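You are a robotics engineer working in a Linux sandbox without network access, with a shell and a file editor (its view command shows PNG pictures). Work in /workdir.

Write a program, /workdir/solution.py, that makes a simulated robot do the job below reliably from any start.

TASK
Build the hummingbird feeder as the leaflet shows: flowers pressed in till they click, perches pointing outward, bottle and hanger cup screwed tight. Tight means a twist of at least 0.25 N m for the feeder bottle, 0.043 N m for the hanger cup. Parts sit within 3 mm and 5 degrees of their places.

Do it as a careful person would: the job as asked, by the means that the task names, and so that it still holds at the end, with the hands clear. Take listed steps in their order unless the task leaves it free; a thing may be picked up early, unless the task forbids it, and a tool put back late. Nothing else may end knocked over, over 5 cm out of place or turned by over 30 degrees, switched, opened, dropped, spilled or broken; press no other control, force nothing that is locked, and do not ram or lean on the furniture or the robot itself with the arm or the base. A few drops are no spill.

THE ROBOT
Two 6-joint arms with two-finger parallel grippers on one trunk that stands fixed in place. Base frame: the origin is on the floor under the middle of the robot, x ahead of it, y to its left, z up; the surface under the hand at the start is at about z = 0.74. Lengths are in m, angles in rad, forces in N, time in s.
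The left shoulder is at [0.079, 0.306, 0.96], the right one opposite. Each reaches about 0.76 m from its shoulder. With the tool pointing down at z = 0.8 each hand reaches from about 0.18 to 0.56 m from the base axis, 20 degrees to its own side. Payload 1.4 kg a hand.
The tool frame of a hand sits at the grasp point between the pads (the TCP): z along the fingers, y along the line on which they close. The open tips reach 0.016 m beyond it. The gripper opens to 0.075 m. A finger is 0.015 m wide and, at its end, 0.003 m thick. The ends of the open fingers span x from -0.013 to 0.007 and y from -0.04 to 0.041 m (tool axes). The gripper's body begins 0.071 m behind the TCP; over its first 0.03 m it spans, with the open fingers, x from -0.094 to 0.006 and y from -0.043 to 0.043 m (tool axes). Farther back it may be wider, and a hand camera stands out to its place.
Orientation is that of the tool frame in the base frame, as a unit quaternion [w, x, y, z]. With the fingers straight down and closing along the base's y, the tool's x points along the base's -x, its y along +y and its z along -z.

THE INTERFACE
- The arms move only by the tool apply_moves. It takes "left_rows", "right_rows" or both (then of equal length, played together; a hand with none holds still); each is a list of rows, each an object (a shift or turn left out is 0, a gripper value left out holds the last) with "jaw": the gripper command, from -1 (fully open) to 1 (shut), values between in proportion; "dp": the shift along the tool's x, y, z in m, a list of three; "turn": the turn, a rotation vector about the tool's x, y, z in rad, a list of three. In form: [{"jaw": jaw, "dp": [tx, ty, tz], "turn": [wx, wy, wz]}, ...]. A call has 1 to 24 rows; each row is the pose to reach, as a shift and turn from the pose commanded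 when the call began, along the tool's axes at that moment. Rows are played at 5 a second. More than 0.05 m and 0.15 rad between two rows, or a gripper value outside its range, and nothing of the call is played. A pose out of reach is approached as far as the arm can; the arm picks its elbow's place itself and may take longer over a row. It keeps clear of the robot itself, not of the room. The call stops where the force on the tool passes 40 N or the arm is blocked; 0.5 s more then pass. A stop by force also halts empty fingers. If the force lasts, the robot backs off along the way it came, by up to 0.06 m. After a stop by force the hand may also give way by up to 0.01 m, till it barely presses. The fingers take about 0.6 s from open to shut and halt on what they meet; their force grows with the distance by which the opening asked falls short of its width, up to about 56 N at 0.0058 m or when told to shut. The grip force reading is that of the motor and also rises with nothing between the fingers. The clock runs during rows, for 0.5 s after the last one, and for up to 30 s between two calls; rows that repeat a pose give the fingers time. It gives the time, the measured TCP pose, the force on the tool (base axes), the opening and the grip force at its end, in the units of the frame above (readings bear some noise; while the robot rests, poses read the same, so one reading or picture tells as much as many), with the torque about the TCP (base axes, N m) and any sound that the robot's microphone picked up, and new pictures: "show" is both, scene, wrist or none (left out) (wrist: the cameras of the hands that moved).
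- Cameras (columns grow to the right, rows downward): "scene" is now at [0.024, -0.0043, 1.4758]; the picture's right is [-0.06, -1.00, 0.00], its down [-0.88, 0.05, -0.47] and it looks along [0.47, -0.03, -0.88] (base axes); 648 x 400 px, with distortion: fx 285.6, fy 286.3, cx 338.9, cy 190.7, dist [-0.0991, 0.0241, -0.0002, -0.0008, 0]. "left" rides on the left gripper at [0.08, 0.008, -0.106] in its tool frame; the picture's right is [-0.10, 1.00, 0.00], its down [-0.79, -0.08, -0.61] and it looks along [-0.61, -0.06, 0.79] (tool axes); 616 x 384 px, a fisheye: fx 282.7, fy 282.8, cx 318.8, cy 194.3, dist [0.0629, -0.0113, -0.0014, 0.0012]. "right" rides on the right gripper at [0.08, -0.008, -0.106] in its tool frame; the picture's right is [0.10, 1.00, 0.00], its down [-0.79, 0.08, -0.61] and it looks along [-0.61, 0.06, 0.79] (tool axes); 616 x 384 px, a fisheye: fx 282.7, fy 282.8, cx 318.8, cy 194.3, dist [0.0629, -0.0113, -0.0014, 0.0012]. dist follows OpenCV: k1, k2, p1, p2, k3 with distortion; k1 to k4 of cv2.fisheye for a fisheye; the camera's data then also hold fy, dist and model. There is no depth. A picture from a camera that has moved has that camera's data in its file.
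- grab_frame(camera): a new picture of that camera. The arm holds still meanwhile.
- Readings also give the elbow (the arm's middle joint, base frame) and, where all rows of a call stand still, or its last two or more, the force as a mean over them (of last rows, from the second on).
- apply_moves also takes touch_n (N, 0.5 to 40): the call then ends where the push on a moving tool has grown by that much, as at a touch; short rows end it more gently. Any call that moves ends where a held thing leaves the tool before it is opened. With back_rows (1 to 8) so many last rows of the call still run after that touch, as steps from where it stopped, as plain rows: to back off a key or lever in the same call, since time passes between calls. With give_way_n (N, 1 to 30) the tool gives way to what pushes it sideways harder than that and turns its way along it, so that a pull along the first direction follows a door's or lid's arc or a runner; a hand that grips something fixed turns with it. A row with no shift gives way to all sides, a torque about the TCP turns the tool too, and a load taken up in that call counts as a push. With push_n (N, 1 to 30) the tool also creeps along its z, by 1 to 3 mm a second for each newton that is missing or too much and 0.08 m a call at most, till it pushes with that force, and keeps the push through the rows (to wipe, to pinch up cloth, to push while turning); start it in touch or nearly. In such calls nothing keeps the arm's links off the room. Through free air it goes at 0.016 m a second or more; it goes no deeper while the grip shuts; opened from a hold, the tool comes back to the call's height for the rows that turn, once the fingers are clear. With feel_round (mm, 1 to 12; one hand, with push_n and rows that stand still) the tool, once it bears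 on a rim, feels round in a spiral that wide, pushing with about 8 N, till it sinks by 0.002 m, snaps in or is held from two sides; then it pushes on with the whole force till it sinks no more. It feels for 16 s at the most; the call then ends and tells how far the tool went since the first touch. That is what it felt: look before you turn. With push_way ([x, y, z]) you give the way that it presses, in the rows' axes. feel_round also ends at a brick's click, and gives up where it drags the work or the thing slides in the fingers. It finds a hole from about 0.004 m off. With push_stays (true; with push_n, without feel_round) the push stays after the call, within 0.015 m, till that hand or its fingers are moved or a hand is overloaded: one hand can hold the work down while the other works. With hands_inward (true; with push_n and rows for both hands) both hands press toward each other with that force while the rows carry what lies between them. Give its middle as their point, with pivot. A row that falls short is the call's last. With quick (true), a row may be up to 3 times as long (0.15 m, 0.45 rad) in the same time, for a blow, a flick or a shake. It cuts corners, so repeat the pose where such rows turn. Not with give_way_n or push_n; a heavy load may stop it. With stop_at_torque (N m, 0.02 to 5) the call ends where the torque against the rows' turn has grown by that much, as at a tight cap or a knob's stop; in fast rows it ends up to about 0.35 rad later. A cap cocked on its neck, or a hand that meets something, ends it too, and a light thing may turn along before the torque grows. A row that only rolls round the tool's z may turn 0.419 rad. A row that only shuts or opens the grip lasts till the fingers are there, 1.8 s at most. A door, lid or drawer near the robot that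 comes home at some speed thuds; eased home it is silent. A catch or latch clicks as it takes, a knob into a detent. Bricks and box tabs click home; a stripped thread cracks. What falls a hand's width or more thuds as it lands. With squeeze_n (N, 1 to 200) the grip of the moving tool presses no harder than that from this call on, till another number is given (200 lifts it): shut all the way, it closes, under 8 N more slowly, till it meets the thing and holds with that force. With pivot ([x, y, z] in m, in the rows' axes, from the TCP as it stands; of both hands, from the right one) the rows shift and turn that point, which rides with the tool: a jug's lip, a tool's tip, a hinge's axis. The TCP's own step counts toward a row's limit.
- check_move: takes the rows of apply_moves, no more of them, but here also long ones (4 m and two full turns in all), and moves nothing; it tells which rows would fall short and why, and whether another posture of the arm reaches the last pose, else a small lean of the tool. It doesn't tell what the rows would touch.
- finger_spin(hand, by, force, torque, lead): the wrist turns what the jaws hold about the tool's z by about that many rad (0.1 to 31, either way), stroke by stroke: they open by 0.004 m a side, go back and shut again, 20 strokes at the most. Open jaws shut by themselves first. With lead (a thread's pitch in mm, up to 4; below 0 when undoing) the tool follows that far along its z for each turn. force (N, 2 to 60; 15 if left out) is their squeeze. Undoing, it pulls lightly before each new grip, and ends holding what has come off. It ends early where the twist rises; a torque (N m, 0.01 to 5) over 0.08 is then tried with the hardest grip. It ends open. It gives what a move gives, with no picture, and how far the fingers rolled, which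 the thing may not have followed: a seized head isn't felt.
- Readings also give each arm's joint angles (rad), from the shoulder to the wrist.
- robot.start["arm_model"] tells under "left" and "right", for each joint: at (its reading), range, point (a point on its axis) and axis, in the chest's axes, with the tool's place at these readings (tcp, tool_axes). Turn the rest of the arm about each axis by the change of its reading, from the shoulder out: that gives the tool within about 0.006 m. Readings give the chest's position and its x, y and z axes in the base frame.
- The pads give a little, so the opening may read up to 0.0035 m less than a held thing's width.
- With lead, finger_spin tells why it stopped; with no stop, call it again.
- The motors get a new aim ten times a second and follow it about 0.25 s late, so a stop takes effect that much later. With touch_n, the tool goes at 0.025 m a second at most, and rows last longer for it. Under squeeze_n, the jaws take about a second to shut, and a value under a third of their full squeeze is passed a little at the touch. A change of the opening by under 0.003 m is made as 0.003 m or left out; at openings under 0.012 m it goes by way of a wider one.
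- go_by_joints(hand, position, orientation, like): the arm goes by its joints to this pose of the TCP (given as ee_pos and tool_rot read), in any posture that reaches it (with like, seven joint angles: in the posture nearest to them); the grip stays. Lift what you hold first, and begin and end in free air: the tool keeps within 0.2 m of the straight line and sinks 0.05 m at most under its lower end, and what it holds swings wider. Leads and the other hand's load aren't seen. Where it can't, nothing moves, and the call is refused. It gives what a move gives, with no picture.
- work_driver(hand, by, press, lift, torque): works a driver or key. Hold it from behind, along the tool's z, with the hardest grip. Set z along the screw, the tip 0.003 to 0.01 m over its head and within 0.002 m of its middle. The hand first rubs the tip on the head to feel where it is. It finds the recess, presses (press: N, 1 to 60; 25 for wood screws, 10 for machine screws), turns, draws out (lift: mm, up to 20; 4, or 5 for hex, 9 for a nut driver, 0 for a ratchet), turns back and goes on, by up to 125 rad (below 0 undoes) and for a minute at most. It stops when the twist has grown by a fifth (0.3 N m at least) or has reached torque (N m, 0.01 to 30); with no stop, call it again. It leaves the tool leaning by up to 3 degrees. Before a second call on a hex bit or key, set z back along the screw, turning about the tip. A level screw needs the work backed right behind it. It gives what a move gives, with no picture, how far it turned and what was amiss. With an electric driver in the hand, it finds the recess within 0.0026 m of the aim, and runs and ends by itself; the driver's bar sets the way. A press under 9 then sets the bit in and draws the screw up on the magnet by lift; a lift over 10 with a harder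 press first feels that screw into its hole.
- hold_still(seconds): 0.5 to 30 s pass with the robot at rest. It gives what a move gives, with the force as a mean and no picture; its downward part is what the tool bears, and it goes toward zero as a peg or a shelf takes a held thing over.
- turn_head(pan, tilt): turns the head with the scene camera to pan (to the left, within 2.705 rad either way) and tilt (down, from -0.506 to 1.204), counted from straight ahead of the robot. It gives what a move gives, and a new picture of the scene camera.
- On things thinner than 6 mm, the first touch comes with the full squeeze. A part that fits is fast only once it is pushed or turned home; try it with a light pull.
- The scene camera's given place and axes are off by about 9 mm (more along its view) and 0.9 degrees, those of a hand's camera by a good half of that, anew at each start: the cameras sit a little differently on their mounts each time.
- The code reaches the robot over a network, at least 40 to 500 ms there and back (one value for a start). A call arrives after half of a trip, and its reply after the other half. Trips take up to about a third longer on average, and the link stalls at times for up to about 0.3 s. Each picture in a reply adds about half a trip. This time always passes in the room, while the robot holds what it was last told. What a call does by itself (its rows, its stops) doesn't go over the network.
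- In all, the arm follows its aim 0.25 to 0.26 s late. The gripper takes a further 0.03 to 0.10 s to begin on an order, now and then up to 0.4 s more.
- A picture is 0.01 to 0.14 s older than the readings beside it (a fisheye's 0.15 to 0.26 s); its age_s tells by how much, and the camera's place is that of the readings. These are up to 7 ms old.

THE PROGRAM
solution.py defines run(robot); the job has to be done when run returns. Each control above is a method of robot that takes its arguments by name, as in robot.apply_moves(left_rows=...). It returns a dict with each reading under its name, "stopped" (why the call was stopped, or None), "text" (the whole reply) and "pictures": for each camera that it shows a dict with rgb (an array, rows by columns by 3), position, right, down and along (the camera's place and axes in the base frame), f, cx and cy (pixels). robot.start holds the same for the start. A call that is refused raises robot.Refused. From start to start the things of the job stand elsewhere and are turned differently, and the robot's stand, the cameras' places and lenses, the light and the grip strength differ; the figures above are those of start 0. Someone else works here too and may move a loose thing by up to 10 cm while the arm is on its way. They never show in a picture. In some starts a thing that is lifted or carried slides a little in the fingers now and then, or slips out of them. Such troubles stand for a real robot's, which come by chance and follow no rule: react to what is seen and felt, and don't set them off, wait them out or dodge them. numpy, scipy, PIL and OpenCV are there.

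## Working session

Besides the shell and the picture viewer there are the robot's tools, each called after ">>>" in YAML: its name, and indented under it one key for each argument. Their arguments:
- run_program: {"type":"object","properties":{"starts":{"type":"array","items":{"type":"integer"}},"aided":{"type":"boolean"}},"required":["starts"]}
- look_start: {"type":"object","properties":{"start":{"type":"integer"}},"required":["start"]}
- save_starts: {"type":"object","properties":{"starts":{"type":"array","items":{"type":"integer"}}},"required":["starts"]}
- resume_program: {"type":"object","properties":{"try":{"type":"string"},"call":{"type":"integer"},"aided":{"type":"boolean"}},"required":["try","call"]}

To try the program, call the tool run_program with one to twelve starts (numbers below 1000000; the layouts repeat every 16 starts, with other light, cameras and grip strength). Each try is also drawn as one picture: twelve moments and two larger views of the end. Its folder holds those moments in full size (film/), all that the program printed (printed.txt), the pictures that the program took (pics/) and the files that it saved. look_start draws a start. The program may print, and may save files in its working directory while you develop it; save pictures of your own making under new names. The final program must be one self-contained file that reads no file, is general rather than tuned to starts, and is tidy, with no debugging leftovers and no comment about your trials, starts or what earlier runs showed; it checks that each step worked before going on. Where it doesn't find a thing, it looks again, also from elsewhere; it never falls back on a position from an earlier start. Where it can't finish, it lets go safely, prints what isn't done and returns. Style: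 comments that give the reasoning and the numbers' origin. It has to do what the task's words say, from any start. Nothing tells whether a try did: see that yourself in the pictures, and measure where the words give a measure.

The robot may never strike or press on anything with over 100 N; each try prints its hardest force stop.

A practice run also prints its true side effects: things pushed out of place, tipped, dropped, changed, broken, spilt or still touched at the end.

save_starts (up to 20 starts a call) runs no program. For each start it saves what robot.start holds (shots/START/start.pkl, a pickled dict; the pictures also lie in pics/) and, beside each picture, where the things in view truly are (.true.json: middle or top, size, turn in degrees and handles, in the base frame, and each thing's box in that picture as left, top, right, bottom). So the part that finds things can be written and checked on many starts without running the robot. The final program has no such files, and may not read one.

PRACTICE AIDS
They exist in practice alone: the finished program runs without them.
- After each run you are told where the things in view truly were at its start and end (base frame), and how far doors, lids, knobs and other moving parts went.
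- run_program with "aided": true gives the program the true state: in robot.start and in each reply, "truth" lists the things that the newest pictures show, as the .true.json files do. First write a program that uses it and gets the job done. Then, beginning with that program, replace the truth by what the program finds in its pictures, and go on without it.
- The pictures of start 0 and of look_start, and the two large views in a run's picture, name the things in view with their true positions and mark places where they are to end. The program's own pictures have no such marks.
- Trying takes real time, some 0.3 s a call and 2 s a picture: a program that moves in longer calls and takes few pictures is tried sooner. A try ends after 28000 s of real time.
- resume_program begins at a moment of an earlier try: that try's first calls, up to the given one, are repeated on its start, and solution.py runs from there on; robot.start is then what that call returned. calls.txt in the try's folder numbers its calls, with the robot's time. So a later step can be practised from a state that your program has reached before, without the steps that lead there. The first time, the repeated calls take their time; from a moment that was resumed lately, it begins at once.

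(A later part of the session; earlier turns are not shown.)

```bash
cd /workdir; ls; wc -l dev/src/*; cat solution.py
```

```text
dev
pics
runs
shots
solution.py
start0
tmp
   111 dev/src/10_frames.py
   211 dev/src/20_shapes.py
   277 dev/src/30_vision.py
    67 dev/src/40_belief.py
   363 dev/src/50_arm.py
    99 dev/src/55_kinds.py
   201 dev/src/60_scene.py
   138 dev/src/70_motion.py
   149 dev/src/75_finder.py
   153 dev/src/80_plans.py
   184 dev/src/85_handling.py
    66 dev/src/87_sliding.py
   120 dev/src/90_job.py
  2139 total
import sys; sys.path.insert(0,'/workdir/dev')
from wrap import *
import wrap
def run(robot):
    job=begin(robot,Job,'/workdir/runs/021_start11/ck/796.pkl')
    b=job.bottle;p=b.pose();b.value=b.prior=p@turn(Z,np.arctan2(p[2,1],p[2,0]))
    try:
        arm,step,seat=job.fetch(BOTTLE_STEPS)
        job.anchor()
        job.insert(arm,job.basin,seat,step.mouth,step.inside)
        checkpoint('bottle in')
    except Exception:
        log(traceback.format_exc()); print('EXC')
```

```bash
cd /workdir/dev/src; cat 00* 2>/dev/null; cat 10_frames.py 20_shapes.py
```

```text
"""Build the hummingbird feeder: cover, three flowers, three perches, bottle, hanger cup.

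The arms' readings are off by millimetres and degrees, the fits are below a millimetre.  So every
part has a shape model whose outline is fitted to the hand cameras' pictures, and one Kalman filter
estimates the parts' poses together with the errors of the arms and cameras.  Grasps, hand-overs
and paths are searched in that estimate.  Lengths are in m, except that shapes are drawn in mm.
"""
from collections import namedtuple
from itertools import islice

import cv2
import numpy as np
from scipy import fft, ndimage
from scipy.spatial import Delaunay, cKDTree
from scipy.spatial.transform import Rotation

MM = 0.001
DEG = np.pi / 180
TABLE = 0.74
X, Y, Z = np.eye(3)


class Failed(Exception):
    """A step did not work; the caller may try it another way."""


class Changed(Failed):
    """A thing has turned out to lie otherwise than was planned for."""


# ---------------------------------------------------------------- frames (4 x 4, or stacks of them)

def unit(v):
    return v / (np.linalg.norm(v, axis=-1, keepdims=True) + 1e-15)


def ramp(value, zero, one):
    return np.clip((value - zero) / (one - zero), 0, 1)


def frame(rotation=np.eye(3), place=(0, 0, 0)):
    rotation, place = np.asarray(rotation), np.asarray(place)
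    out = np.zeros(np.broadcast_shapes(rotation.shape[:-2], place.shape[:-1]) + (4, 4))
    out[..., :3, :3], out[..., :3, 3], out[..., 3, 3] = rotation, place, 1
    return out


def shift(x=0.0, y=0.0, z=0.0):
    return frame(place=np.stack(np.broadcast_arrays(x, y, z), -1))


def turn(axis, angle):
    cross = np.cross(np.eye(3), axis)
    angle = np.asarray(angle, float)[..., None, None]
    return frame(np.eye(3) + np.sin(angle) * cross + (1 - np.cos(angle)) * (cross @ cross))


def inverse(pose):
    back = np.swapaxes(pose[..., :3, :3], -1, -2)
    return frame(back, -(back @ pose[..., :3, 3:])[..., 0])


def apply(pose, points):
    return np.atleast_2d(points) @ np.swapaxes(pose[..., :3, :3], -1, -2) + pose[..., None, :3, 3]


def to_twist(pose):
    """The shift and the rotation vector of a pose, as six numbers."""
    return np.concatenate([pose[..., :3, 3], Rotation.from_matrix(pose[..., :3, :3]).as_rotvec()], -1)


def from_twist(twist):
    return frame(Rotation.from_rotvec(twist[..., 3:]).as_matrix(), twist[..., :3])


def adjoint(pose):
    """Turns a small motion given in the pose's own axes into one about the base frame's origin."""
    rotation = pose[:3, :3]
    return np.block([[rotation, np.cross(np.eye(3), pose[:3, 3]) @ rotation], [np.zeros((3, 3)), rotation]])


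def angle_between(a, b):
    trace = (a[..., :3, :3] * b[..., :3, :3]).sum((-1, -2))
    return np.arccos(np.clip((trace - 1) / 2, -1, 1))


def facing(direction):
    """Frames whose z points along the given unit vectors."""
    direction = np.asarray(direction, float)
    return turn(Z, np.arctan2(direction[..., 1], direction[..., 0])) @ turn(Y, np.arccos(direction[..., 2]))


def circle(count, period=2 * np.pi):
    return np.arange(count) * period / count


def combos(*stacks):
    """The product of one frame from each stack, for every choice."""
    out = np.eye(4)[None]
    for stack in stacks:
        out = (out[:, None] @ np.reshape(stack, (1, -1, 4, 4))).reshape(-1, 4, 4)
    return out


def all_turns(directions, rolls, period=2 * np.pi):
    """Evenly spread orientations: z along a Fibonacci spiral, with several rolls about it."""
    k = np.arange(directions)
    return combos(turn(Z, k * np.pi * (3 - 5 ** 0.5)) @ turn(Y, np.arccos(1 - 2 * k / (directions - 1))),
                  turn(Z, circle(rolls, period)))


# ---------------------------------------------------------------- shapes

NOTHING, RED, YELLOW, GREEN, COPPER, CLEAR, BOARD, DARK, TINTED = range(9)


def ring(radius, count, centre=(0, 0), phase=0.0):
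    """A polygon that stands for a circle: its corners lie as far outside as its sides lie inside."""
    angle = circle(count) + phase
    return np.add(centre, radius * (1 + (np.pi / count) ** 2 / 3) * np.c_[np.cos(angle), np.sin(angle)])


def polygon(half_width, count):
    angle = circle(count) + np.pi / count
    return half_width / np.cos(np.pi / count) * np.c_[np.cos(angle), np.sin(angle)]


def oblong(x0, x1, y0, y1):
    return np.array([[x1, y1], [x0, y1], [x0, y0], [x1, y0]], float)


def lifted(loop, z):
    return np.c_[loop, np.full(len(loop), z)]


def loft(sections, hollow=False):
    """A solid through (outline, height) sections, going up its outside and down its inside."""
    loops = [lifted(*section) for section in sections]
    n, m = len(loops[0]), len(loops)
    i, j = np.arange(n), (np.arange(n) + 1) % n
    faces = []
    for k in range(m if hollow else m - 1):
        a, b = k * n, (k + 1) % m * n
        faces += [np.c_[a + i, a + j, b + j], np.c_[a + i, b + j, b + i]]
    if not hollow:
        loops += [loops[0].mean(0), loops[-1].mean(0)]
        top = (m - 1) * n
        faces += [np.c_[np.full(n, m * n), j, i], np.c_[np.full(n, m * n + 1), top + i, top + j]]
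    return np.vstack(loops), np.vstack(faces)


def lathe(profile, count, centre=(0, 0), hollow=False):
    return loft([(ring(radius, count, centre), z) for radius, z in profile], hollow)


def tube(outer, inner, z0, z1, count, centre=(0, 0)):
    return lathe([(outer, z0), (outer, z1), (inner, z1), (inner, z0)], count, centre, True)


def square_tube(outer, inner, z0, z1, centre=(0, 0)):
    return loft([(polygon(h, 4) + centre, z) for h, z in ((outer, z0), (outer, z1), (inner, z1), (inner, z0))], True)


def prism(outline, z0, z1):
    return loft([(outline, z0), (outline, z1)])


def placed(solid, pose):
    return apply(pose, solid[0]), solid[1]


def rod(a, b, radius):
    way = np.subtract(b, a)
    return placed(prism(ring(radius, 10), 0, np.linalg.norm(way)), shift(*a) @ facing(unit(way)))


def plate(outline, holes, z0, z1):
    loops = [outline] + holes
    points = np.vstack(loops)
    owner = np.repeat(np.arange(len(loops)), [len(loop) for loop in loops])
    flat = Delaunay(points).simplices
    flat = flat[~((owner[flat] == owner[flat[:, :1]]).all(1) & (owner[flat[:, 0]] > 0))]
    n = len(points)
    faces = [flat[:, ::-1], flat + n]
    for k in range(len(loops)):
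        i = np.flatnonzero(owner == k)
        j = np.roll(i, 1 if k else -1)
        faces += [np.c_[i, j, j + n], np.c_[i, j + n, i + n]]
    return np.vstack([lifted(points, z0), lifted(points, z1)]), np.vstack(faces)


class Shape:
    """A triangle mesh from (solid in mm, colour) pairs, with its edges and points on its skin."""

    def __init__(self, solids):
        starts = np.cumsum([0] + [len(vertices) for (vertices, _), _ in solids])
        self.vertices = np.vstack([vertices for (vertices, _), _ in solids]) * MM
        self.faces = np.vstack([faces + start for ((_, faces), _), start in zip(solids, starts)])
        self.colours = np.concatenate([np.full(len(faces), colour) for (_, faces), colour in solids])
        self.glossy = self.colours == TINTED
        self.colours[self.glossy] = RED
        a, b, c = np.moveaxis(self.vertices[self.faces], 1, 0)
        self.normals = unit(np.cross(b - a, c - a))
        pairs = np.sort(np.vstack([self.faces[:, [k, k - 1]] for k in range(3)]), 1)
        order = np.lexsort(pairs.T)
        sides = (order % len(self.faces)).reshape(-1, 2)
        bend = (self.normals[sides[:, 0]] * self.normals[sides[:, 1]]).sum(1)
        bent = bend < 0.99999
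        self.edges, self.sides, self.sharp = pairs[order][::2][bent], sides[bent], bend[bent] < 0.5
        self.centre = (self.vertices.min(0) + self.vertices.max(0)) / 2
        self.radius = np.linalg.norm(self.vertices - self.centre, axis=1).max()
        self._skins, self._tree = {}, None

    def skin(self, spacing):
        """Points on the surface, one for each cube of that size, and their colours."""
        if spacing not in self._skins:
            corners = self.vertices[self.faces]
            area = np.linalg.norm(np.cross(corners[:, 1] - corners[:, 0], corners[:, 2] - corners[:, 0]), axis=1)
            face = np.repeat(np.arange(len(area)), np.ceil(2.5 * area / spacing ** 2).astype(int))
            shares = np.random.default_rng(0).dirichlet([1, 1, 1], len(face))
            points = (corners[face] * shares[..., None]).sum(1)
            keep = np.unique(np.round(points / spacing) @ [1, 1e3, 1e6], return_index=True)[1]
            self._skins[spacing] = points[keep], self.colours[face[keep]]
        return self._skins[spacing]

    def distance(self, points, limit):
        if self._tree is None:
            self._tree = cKDTree(self.skin(1.2 * MM)[0])
        return np.minimum(self._tree.query(points, distance_upper_bound=limit, eps=0.05)[0], limit)


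# The sizes below come from fitting these shapes to close pictures of the parts.  A part's z runs
# up its axis as mounted, from the end that goes in first.
THIRDS = circle(3)
TUBE_CIRCLE, SOCKET_CIRCLE = 40, 65


def on_thirds(radius):
    return radius * np.c_[np.cos(THIRDS), np.sin(THIRDS)]


def basin_shape(outer=56.6, inner=53.1, foot=3, rim=26, floor=4.7, neck_outer=17.2, neck_inner=13.6, neck_top=38.6,
                tube_outer=7.2, tube_inner=4.3, tube_top=32.2, socket_outer=8.3, socket_inner=5.3,
                socket_foot=0.9, socket_top=22.2):
    socket = square_tube(socket_outer, socket_inner, socket_foot, socket_top, (SOCKET_CIRCLE, 0))
    return Shape([(lathe([(outer, foot), (outer, rim), (inner, rim), (inner, floor)], 48), CLEAR),
                  (tube(neck_outer, neck_inner, floor, neck_top, 24), CLEAR)]
                 + [(tube(tube_outer, tube_inner, floor, tube_top, 14, c), CLEAR) for c in on_thirds(TUBE_CIRCLE)]
                 + [(placed(socket, turn(Z, a)), RED) for a in THIRDS])


def cover_shape(outer=57, thick=3, hole=8.1, collar_outer=23.3, collar_inner=18.3, top=17.6):
    holes = [ring(collar_inner + 1, 24)] + [ring(hole, 16, c) for c in on_thirds(TUBE_CIRCLE)]
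    return Shape([(plate(ring(outer, 48), holes, 0, thick), RED),
                  (tube(collar_outer, collar_inner, 0.01, top, 32), RED)])


def flower_shape(stem=3.7, tip=2.3, under=15.7, top=23.5, petal=4.95, petal_circle=7.5):
    angle = circle(36)
    aside = (angle + np.pi / 6) % (np.pi / 3) - np.pi / 6
    reach = petal_circle * np.cos(aside) + np.sqrt(petal ** 2 - (petal_circle * np.sin(aside)) ** 2)
    head = reach[:, None] * np.c_[np.cos(angle), np.sin(angle)]
    return Shape([(lathe([(tip, 0), (stem, 1.5), (stem, under + 1)], 12), YELLOW), (prism(head, under, top), YELLOW)])


def perch_shape(peg=5.05, tip=3.5, taper=2.8, under=18.8, block=6.55, top=34.2, arm_z=25, arm=33.5, bar=21.1, wire=2.5):
    return Shape([(loft([(polygon(tip, 4), 0), (polygon(peg, 4), taper), (polygon(peg, 4), under + 1)]), GREEN),
                  (prism(polygon(block, 4), under, top), GREEN),
                  (rod((0, 0, arm_z), (arm, 0, arm_z), wire), GREEN),
                  (rod((arm, -bar, arm_z), (arm, bar, arm_z), wire), GREEN)])


def bottle_shape(neck=12.6, neck_top=19.3, shoulder=22.5, belly=27.7, belly0=29, belly1=117.5, crown=18.5,
                 crown_top=132, cap=12.3, cap_top=136, stud=3.6, top=147):
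    wall = [(neck, 0), (neck, neck_top), (shoulder, neck_top + 0.1), *((belly, z) for z in np.linspace(belly0, belly1, 5)), (crown, crown_top)]
    return Shape([(lathe(wall, 64), TINTED), (lathe([(cap, crown_top + 0.01), (cap, cap_top), (stud, cap_top), (stud, top)], 20), RED)])


def cup_shape(boss=9.4, bore=5.2, under=12.9, outer=22.6, inner=20.3, rim=32.8, eye=8.6, eye_z=47, wire=1.6):
    wall = [(bore, 9), (bore, 0), (boss, 0), (boss, under), (outer, under), (outer, rim), (inner, rim), (inner, under + 2)]
    hoop = lathe([(eye + wire * np.cos(a), wire * np.sin(a)) for a in circle(6)], 14, hollow=True)
    return Shape([(lathe(wall, 24), COPPER), (rod((0, 0, under), (0, 0, eye_z - eye), wire), COPPER),
                  (placed(hoop, shift(z=eye_z) @ turn(X, np.pi / 2)), COPPER)])


def board_shape(length, width, fittings):
    slab = prism(oblong(-length / 2, length / 2, -width / 2, width / 2), 0, 8)
    return Shape([(solid, BOARD) for solid in [slab] + fittings])


def rack_shape(ring_x=-46, outer=22.2, inner=14.4, top=29.6, pin_x=48, pin=2.5, pin_top=21):
    return board_shape(190, 90, [tube(outer, inner, 7, top, 20, (ring_x, 0)),
                                 prism(ring(pin, 8, (pin_x, 0)), 7, pin_top)])


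def flower_board_shape(pitch=77, outer=9.2, inner=4.6, top=23):
    return board_shape(220, 60, [tube(outer, inner, 7, top, 12, (x, 0)) for x in (-pitch, 0, pitch)])


def perch_board_shape(pitch=76.6, socket_y=18.2, outer=10, inner=5.9, socket_top=23.8, post_y=-16.3, post_x=6, post=3.9, top=28.6):
    places = (-pitch, 0, pitch)
    return board_shape(230, 80, [square_tube(outer, inner, 7, socket_top, (x, socket_y)) for x in places]
                       + [prism(oblong(x - post_x, x + post_x, post_y - post, post_y + post), 7, top) for x in places])


# A finger in the tool frame: z, its slanted edge's x (the straight edge is at FINGER_EDGE), and how
# far its inner and outer faces lie from the pad's plane.
FINGER = np.array([[-56, -96.3, 3.8, 26], [-42, -62.2, 3.1, 20.5], [-30, -45.7, 2.5, 15.4], [-20, -37.2, 1.9, 11],
                   [-10, -28.3, 1.4, 7.1], [0, -20, 0.9, 5.5], [8, -11.8, 0.4, 4], [14.8, -3.8, 0, 3]])
FINGER_EDGE = 7.6
FULL_OPENING = 0.075


def fingers_shape(opening):
    half = opening / MM / 2
    shape = Shape([(loft([(oblong(x, FINGER_EDGE, *sorted([side * (half + inner), side * (half + outer)])), z)
                          for z, x, inner, outer in FINGER]), DARK) for side in (-1, 1)])
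    # The rear half is seen against the equally dark gripper, so it has no outline.
    shape.colours[shape.vertices[shape.faces, 2].min(1) < -31 * MM] = NOTHING
    return shape
```

```bash
cd /workdir/dev/src; cat 30_vision.py 40_belief.py
```

```text
# ---------------------------------------------------------------- pictures

WOOD = np.array([0.31, 0.43])  # the table's log(R/G) and log(G/B); a camera's cast is counted from it
GRAZING = 0.39  # seen more flatly than this (a sine), the bottle's tinted wall mirrors the room and is not red


def chroma(image):
    logs = np.log(np.maximum(image, 0) + 4)  # the 4 keeps the grain of dark pixels from looking coloured
    return logs[..., 0] - logs[..., 1], logs[..., 1] - logs[..., 2]


def colour_cast(rgb):
    a, b = chroma(rgb.astype(np.float32))
    wood = (a > 0.2) & (a < 0.5) & (b > 0.3) & (b < 0.65)
    if wood.sum() < 2000:
        return np.zeros(2)
    return np.array([np.median(a[wood]), np.median(b[wood])]) - WOOD


def likeness(colour, image, cast):
    """How far (0 to 1) each pixel has that colour.  Ratios of channels, so shade does not matter.

    Typical (a, b): red (1.4, 0.1), yellow (0.2, 1.5), green (-0.5, 0.5), copper (0.7, 0.85), the clear
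    basin (0.18, 0.05), boards (0.2, 0.33).  The ramps run between these and the table's.
    """
    a, b = chroma(image)
    a, b = a - cast[0], b - cast[1]
    if colour == RED:
        return ramp(a - b, 0.25, 0.7)
    if colour == YELLOW:
        return ramp(b - a, 0.35, 0.9) * ramp(a, -0.2, -0.05)
    if colour == GREEN:
        return ramp(a, 0.1, -0.3) * ramp(b, 0.08, 0.22)
    if colour == COPPER:
        return ramp(a + b, 0.85, 1.35) * ramp(abs(a - b), 0.75, 0.45)
    if colour == CLEAR:
        return ramp(b, 0.36, 0.16) * ramp(a, 0.02, 0.1) * ramp(a - b, 0.7, 0.35)
    if colour == BOARD:
        # Light thrown back by red things shifts a by more than a board does, so only steps in this tell.
        wooden = ramp(a, 0.02, 0.1) * ramp(a, 0.7, 0.55) * ramp(b, 0.12, 0.22) * ramp(b, 0.9, 0.7)
        return wooden * np.clip((WOOD[0] - a) / 0.13, -1.5, 1.5)
    return ramp(image.max(-1), 140, 70) * ramp(np.maximum(a, b), 0.3, 0.1)


def cast_rays(triangles, rays):
    """For unit rays from the origin: distance to the nearest front-facing triangle, and its index."""
    a, b, c = np.moveaxis(triangles, 1, 0)
    single = rays.astype(np.float32)
    inside = True
    for u, v in ((a, b), (b, c), (c, a)):
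        inside = inside & (single @ np.cross(u, v).T.astype(np.float32) <= 0)
    ray, face = np.nonzero(inside)
    normal = np.cross(b - a, c - a)[face]
    depth = (normal * a[face]).sum(1) / ((normal * rays[ray]).sum(1) - 1e-20)
    order = np.argsort(-depth)
    order = order[depth[order] > 0]
    distance, index = np.full(len(rays), 9.0), np.full(len(rays), -1)
    distance[ray[order]], index[ray[order]] = depth[order], face[order]
    return distance, index


class View:
    """One picture, with its lens and the pose that its camera is believed to have had."""

    def __init__(self, picture, camera, cast):
        self.image = cv2.GaussianBlur(picture["rgb"].astype(np.float32), (0, 0), 0.6)
        self.camera, self.cast, self.pose = camera, cast, camera.pose()
        self.focal = np.array([picture["f"], picture["fy"]])
        self.middle = np.array([picture["cx"], picture["cy"]])
        self.dist, self.fisheye = np.asarray(picture["dist"], float), picture["model"] == "fisheye"

    def project(self, points):
        """Pixels of points given in the camera's frame, by OpenCV's two lens models."""
        x, y, z = np.moveaxis(points, -1, 0)
        k = self.dist
        if self.fisheye:
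            r = np.hypot(x, y) + 1e-12
            angle = np.arctan2(r, z)
            gain = angle * np.polyval([k[3], k[2], k[1], k[0], 1], angle ** 2) / r
            return np.stack([x * gain, y * gain], -1) * self.focal + self.middle
        x, y = x / z, y / z
        r2 = x * x + y * y
        gain = np.polyval([k[4], k[1], k[0], 1], r2)
        return np.stack([x * gain + 2 * k[2] * x * y + k[3] * (r2 + 2 * x * x),
                         y * gain + k[2] * (r2 + 2 * y * y) + 2 * k[3] * x * y], -1) * self.focal + self.middle

    def shows(self, points):
        """Whether points in the camera's frame are in the picture; a fisheye is black beyond 1 rad."""
        pixels = self.project(points)
        return ((unit(points)[..., 2] > 0.54) & (pixels > 4).all(-1)
                & (pixels < np.array(self.image.shape[1::-1]) - 5).all(-1))

    def sample(self, pixels):
        pixels = pixels.astype(np.float32)
        return cv2.remap(self.image, pixels[..., 0], pixels[..., 1], cv2.INTER_CUBIC)

    def from_above(self, xs, ys, z):
        """The picture as it falls on a level plane (rows along x), black where it does not reach."""
        grid = np.stack(np.broadcast_arrays(xs[:, None], ys[None], z), -1)
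        points = apply(inverse(self.pose), grid)
        return self.sample(self.project(points)) * self.shows(points)[..., None]

    def onto_plane(self, points, z):
        """Where the camera sees these points against a level plane (x and y)."""
        eye = self.pose[:3, 3]
        return eye[:2] + (points[..., :2] - eye[:2]) * (z - eye[2]) / np.minimum(points[..., 2:] - eye[2], -0.01)

    def outline(self, shape, pose, bodies):
        """Visible points, 3 px apart, on a shape's silhouette and creases.  bodies: all that may hide them.

        Gives the points in the camera's frame, the way across the edge from its nearer to its farther side,
        and the colours on these two sides.
        """
        to_camera = inverse(self.pose)

        def seen(body, body_pose):
            local = to_camera @ body_pose
            vertices = apply(local, body.vertices)
            square = -((body.normals @ local[:3, :3].T) * unit(vertices[body.faces].mean(1))).sum(1)
            return vertices, square > GRAZING * body.glossy

        def cone(body, body_pose):
            centre = apply(to_camera @ body_pose, body.centre)[0]
            ratio = body.radius / np.linalg.norm(centre)
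            return unit(centre), np.arcsin(ratio) if ratio < 1 else np.pi

        vertices, front = seen(shape, pose)
        sides = front[shape.sides]
        edge = np.flatnonzero((sides[:, 0] != sides[:, 1]) | (shape.sharp & sides.all(1)))
        a, b = vertices[shape.edges[edge, 0]], vertices[shape.edges[edge, 1]]
        length = np.linalg.norm(unit(a) - unit(b), axis=1) * self.focal[0] + 1e-9
        ends = np.cumsum(length)
        step = np.clip(ends[-1] / 150, 1.5, 3.0)
        along = np.arange(step / 2, ends[-1], step)
        k = np.searchsorted(ends, along)
        points = b[k] + (a[k] - b[k]) * ((ends[k] - along) / length[k])[:, None]
        inside = self.shows(points)
        # Where it is seen nearly end on, it is too uncertain where a tinted wall begins to mirror.
        inside &= ~shape.glossy[shape.sides[edge[k], 0]] | (abs((unit(b[k] - a[k]) * unit(points)).sum(1)) < 0.8)
        points, k = points[inside], k[inside]
        across = unit(np.cross(b[k] - a[k], points))

        axis, spread = cone(shape, pose)
        triangles, colours = [], []
        for body, body_pose in bodies:
            other_axis, other_spread = cone(body, body_pose)
            if np.arccos(np.clip(axis @ other_axis, -1, 1)) < spread + other_spread:
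                vertices, front = seen(body, body_pose)
                triangles.append(vertices[body.faces[front]])
                colours.append(body.colours[front])
        triangles, colours = np.vstack(triangles), np.concatenate(colours + [[NOTHING]])
        (d0, f0), (d1, f1) = (cast_rays(triangles, unit(unit(points) + side * 0.7 / self.focal[0] * across))
                              for side in (-1, 1))
        flip = d1 < d0
        near, far = colours[np.where(flip, f1, f0)], colours[np.where(flip, f0, f1)]
        # Just inside a rounded silhouette the surface is already several mm nearer than the edge.
        depth = np.linalg.norm(points, axis=1)
        keep = ((np.maximum(d0, d1) > depth - 2 * MM) & (np.minimum(d0, d1) > depth - 12 * MM)
                & np.isin(near, shape.colours) & (near != NOTHING)
                & ((abs(d0 - d1) > 2 * MM) | shape.sharp[edge[k]] | (near != far)))
        return points[keep], np.where(flip[:, None], -across, across)[keep], near[keep], far[keep]

    def find_edges(self, pixels, normals, near, far, reach):
        """How far along its normal each edge point's match lies in the picture, and a weight for it.

        A match is a peak of the colour gradient where the shape's colour ends; shadows do not pass that.
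        """
        offsets = np.arange(-reach - 2, reach + 2.01, 0.5)
        strip = self.sample(pixels[:, None] + normals[:, None] * offsets[:, None])
        slope = np.linalg.norm(strip[:, 2:] - strip[:, :-2], axis=2)
        before, here, after = slope[:, 2:-4], slope[:, 3:-3], slope[:, 4:-2]
        offsets = offsets[4:-4]
        own = np.zeros(strip.shape[:2])
        for colour in np.unique(near):
            own[near == colour] = likeness(colour, strip[near == colour], self.cast)
        inner, outer = own[:, :-8], own[:, 8:]
        gate = ramp(np.where((near == far)[:, None], np.maximum(inner, outer), inner - outer), 0, 0.5)
        gate = gate * ramp(here, 2, 7) * (here >= before) * (here > after)
        best = (gate * np.minimum(here, 40) ** 0.5 * np.exp(-(offsets / reach) ** 2)).argmax(1)
        pick = np.arange(len(best)), best
        bend = np.minimum(before[pick] - 2 * here[pick] + after[pick], -1e-6)
        return offsets[best] + np.clip(0.25 * (before[pick] - after[pick]) / bend, -0.3, 0.3), gate[pick]

    def measure(self, shape, pose, bodies, reach):
        """Normal equations (6 x 6, 6) for the motion that lays the shape on its edges in the picture,
        and the counts of outline points (found, expected)."""
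        points, across, near, far = self.outline(shape, pose, bodies)
        crease = near == far
        if crease.all():
            return np.zeros((6, 6)), np.zeros(6), np.zeros(2)
        pixels = self.project(points)
        slopes = np.stack([self.project(points + 1e-6 * axis) - pixels for axis in np.eye(3)], -1) / 1e-6
        tangent = unit((slopes @ np.cross(across, points)[..., None])[..., 0])
        normals = np.c_[tangent[:, 1], -tangent[:, 0]]
        pull = (normals[:, None] @ slopes)[:, 0]
        outward = np.sign((pull * across).sum(1))[:, None]
        offset, weight = self.find_edges(pixels, normals * outward, near, far, reach)
        # Creases are faint and close together, so they only count once the silhouette is in place.
        share = np.where(crease, 0.4 * (reach <= 3), 1.0)
        count = np.array([(share * (weight > 0.3) * ramp(abs(offset), 1.6, 0.6)).sum(), share.sum()])
        weight = weight * share / (1 + (offset / (0.4 * reach)) ** 2) ** 2
        # Neighbours share their errors (blur, glints, the shape's own): only so many count as independent.
        weight *= min(1.0, (15 if shape.glossy.any() else 40) / share.sum()) / (0.2 * reach) ** 2
        pull = pull * outward @ self.pose[:3, :3].T
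        rows = np.c_[pull, np.cross(apply(self.pose, points), pull)]
        return rows.T @ (rows * weight[:, None]), rows.T @ (weight * offset), count


def match_poses(views, points, colours, turns, around, reach, heights, count, hide):
    """Poses of a body on the table that best explain the colour patches near a place, best first.

    Each turn's silhouette is drawn on a level plane and slid over the picture of that plane, by FFT.
    hide: points of other known things, whose patches are blanked.
    """
    centre = (points.min(0) + points.max(0)) / 2
    radius = np.linalg.norm(points - centre, axis=1).max()
    cell = match_cell(radius)
    size = fft.next_fast_len(int(2 * (1.15 * radius + reach) / cell) + 4, True)
    steps = (np.arange(size) - size // 2) * cell
    plane = TABLE + min(radius / 2, 0.02)
    # A band-pass makes the score rest on outlines, so that it bears gaps and touching neighbours.
    wave = np.hypot(*np.meshgrid(fft.fftfreq(size), fft.rfftfreq(size), indexing="ij")) * 2 * np.pi
    band = (np.exp(-(0.5 * wave) ** 2) * (1 - 0.9 * np.exp(-(3 * wave) ** 2))).astype(np.float32)
    patches = []
    for view in views:
        patch = view.from_above(around[0] + steps, around[1] + steps, plane)
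        free = 1 - stamp(view.onto_plane(hide, plane), around[0] + steps, around[1] + steps)
        patches.append({c: fft.rfft2((likeness(c, patch, view.cast) * free).astype(np.float32))
                        for c in np.unique(colours)})
    found = []
    slide = fft.fftfreq(size) * size * cell
    too_far = np.hypot(slide[:, None], slide) > reach
    for some in np.array_split(turns, len(turns) * max(len(points), size * size) // 400000 + 1):
        cloud = apply(some, points - centre)
        middle = np.c_[np.tile(around[:2], (len(some), 1)), TABLE - cloud[..., 2].min(1)]
        cloud += middle[:, None]
        total = np.zeros((len(heights), len(some), size, size), np.float32)
        for view, patch in zip(views, patches):
            order = np.argsort(cloud[..., 2], axis=1) if len(patch) > 1 else np.arange(len(points))[None]
            cells = np.round((view.onto_plane(cloud, plane) - around[:2]) / cell).astype(int) + size // 2
            cells = np.take_along_axis(np.clip(cells, 0, size - 1), order[..., None], 1)
            drawn = np.zeros((len(some), size, size), np.uint8)
            drawn[np.arange(len(some))[:, None], cells[..., 0], cells[..., 1]] = colours[order]
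            spectra = {c: fft.rfft2((drawn == c).astype(np.float32)) for c in patch}
            score = fft.irfft2(sum(spectra[c].conj() * band * patch[c] for c in patch), (size, size))
            score /= np.sqrt(sum(abs(s) ** 2 * band for s in spectra.values()).sum((1, 2)))[:, None, None]
            spot = np.r_[around[:2], plane]
            for k, height in enumerate(heights):
                parallax = (view.onto_plane(spot + height * Z, plane) - spot[:2]) / cell
                total[k] += np.roll(score, -np.round(parallax).astype(int), (1, 2))
        total[:, :, too_far] = -np.inf
        flat = np.moveaxis(total, 0, 1).reshape(len(some), -1)
        k, i, j = np.unravel_index(flat.argmax(1), (len(heights), size, size))
        poses = frame(place=middle + np.c_[slide[i], slide[j], np.take(heights, k)]) @ some @ shift(*-centre)
        found += zip(flat.max(1), poses)
    best = []
    for _, pose in sorted(found, key=lambda entry: -entry[0]):
        if all(angle_between(pose, other) > 0.4 for other in best):
            best.append(pose)
        if len(best) == count:
            break
    return best


def match_cell(radius):
    return float(np.clip(round(radius / 14, 4), 1.5 * MM, 4 * MM))


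def stamp(points, xs, ys):
    """A map over xs, ys that is 1 in and next to the cells that hold the points."""
    cells = np.round((points - [xs[0], ys[0]]) / (xs[1] - xs[0])).astype(int)
    cells = cells[(cells >= 0).all(1) & (cells < [len(xs), len(ys)]).all(1)]
    out = np.zeros((len(xs), len(ys)), np.uint8)
    out[cells[:, 0], cells[:, 1]] = 1
    return cv2.dilate(out, np.ones((3, 3), np.uint8))


# ---------------------------------------------------------------- the estimate

class Belief:
    """The joint covariance of all estimated quantities."""

    def __init__(self):
        self.nodes, self.covariance = [], np.zeros((0, 0))

    def add(self, node, size):
        start = len(self.covariance)
        self.covariance = np.pad(self.covariance, (0, size))
        self.nodes.append(node)
        return slice(start, start + size)

    def step(self, normal, gradient):
        """One Gauss-Newton step of the iterated Kalman update; gives the covariance that it would leave."""
        drift = np.concatenate([node.drift() for node in self.nodes])
        after = np.linalg.solve(np.eye(len(drift)) + self.covariance @ normal, self.covariance)
        change = after @ (gradient + normal @ drift) - drift
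        for node in self.nodes:
            node.step(change[node.slot])
        return (after + after.T) / 2

    def accept(self, covariance):
        self.covariance = covariance
        for node in self.nodes:
            node.prior = node.value


def spread(lengths, angles):
    return np.r_[np.broadcast_to(lengths, 3), np.broadcast_to(angles, 3)]


class Node:
    """A frame whose pose in its parent frame is estimated."""

    def __init__(self, belief, parent, value, deviation):
        self.belief, self.slot = belief, belief.add(self, len(deviation))
        self.reset(parent, value, deviation)

    def reset(self, parent, value, deviation):
        self.parent, self.value, self.prior = parent, value, value
        self.belief.covariance[self.slot] = self.belief.covariance[:, self.slot] = 0
        self.loosen(deviation)

    def loosen(self, deviation):
        self.belief.covariance[self.slot, self.slot] += np.diag(np.square(deviation))

    def pose(self):
        return self.value if self.parent is None else self.parent.pose() @ self.value

    def motions(self):
        return adjoint(self.pose())

    def jacobian(self):
        """How the frame moves (about the base frame's origin) with each estimated quantity."""
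        out = np.zeros((6, len(self.belief.covariance))) if self.parent is None else self.parent.jacobian()
        out[:, self.slot] += self.motions()
        return out

    def drift(self):
        return to_twist(inverse(self.prior) @ self.value)

    def step(self, change):
        self.value = self.value @ from_twist(change)
```

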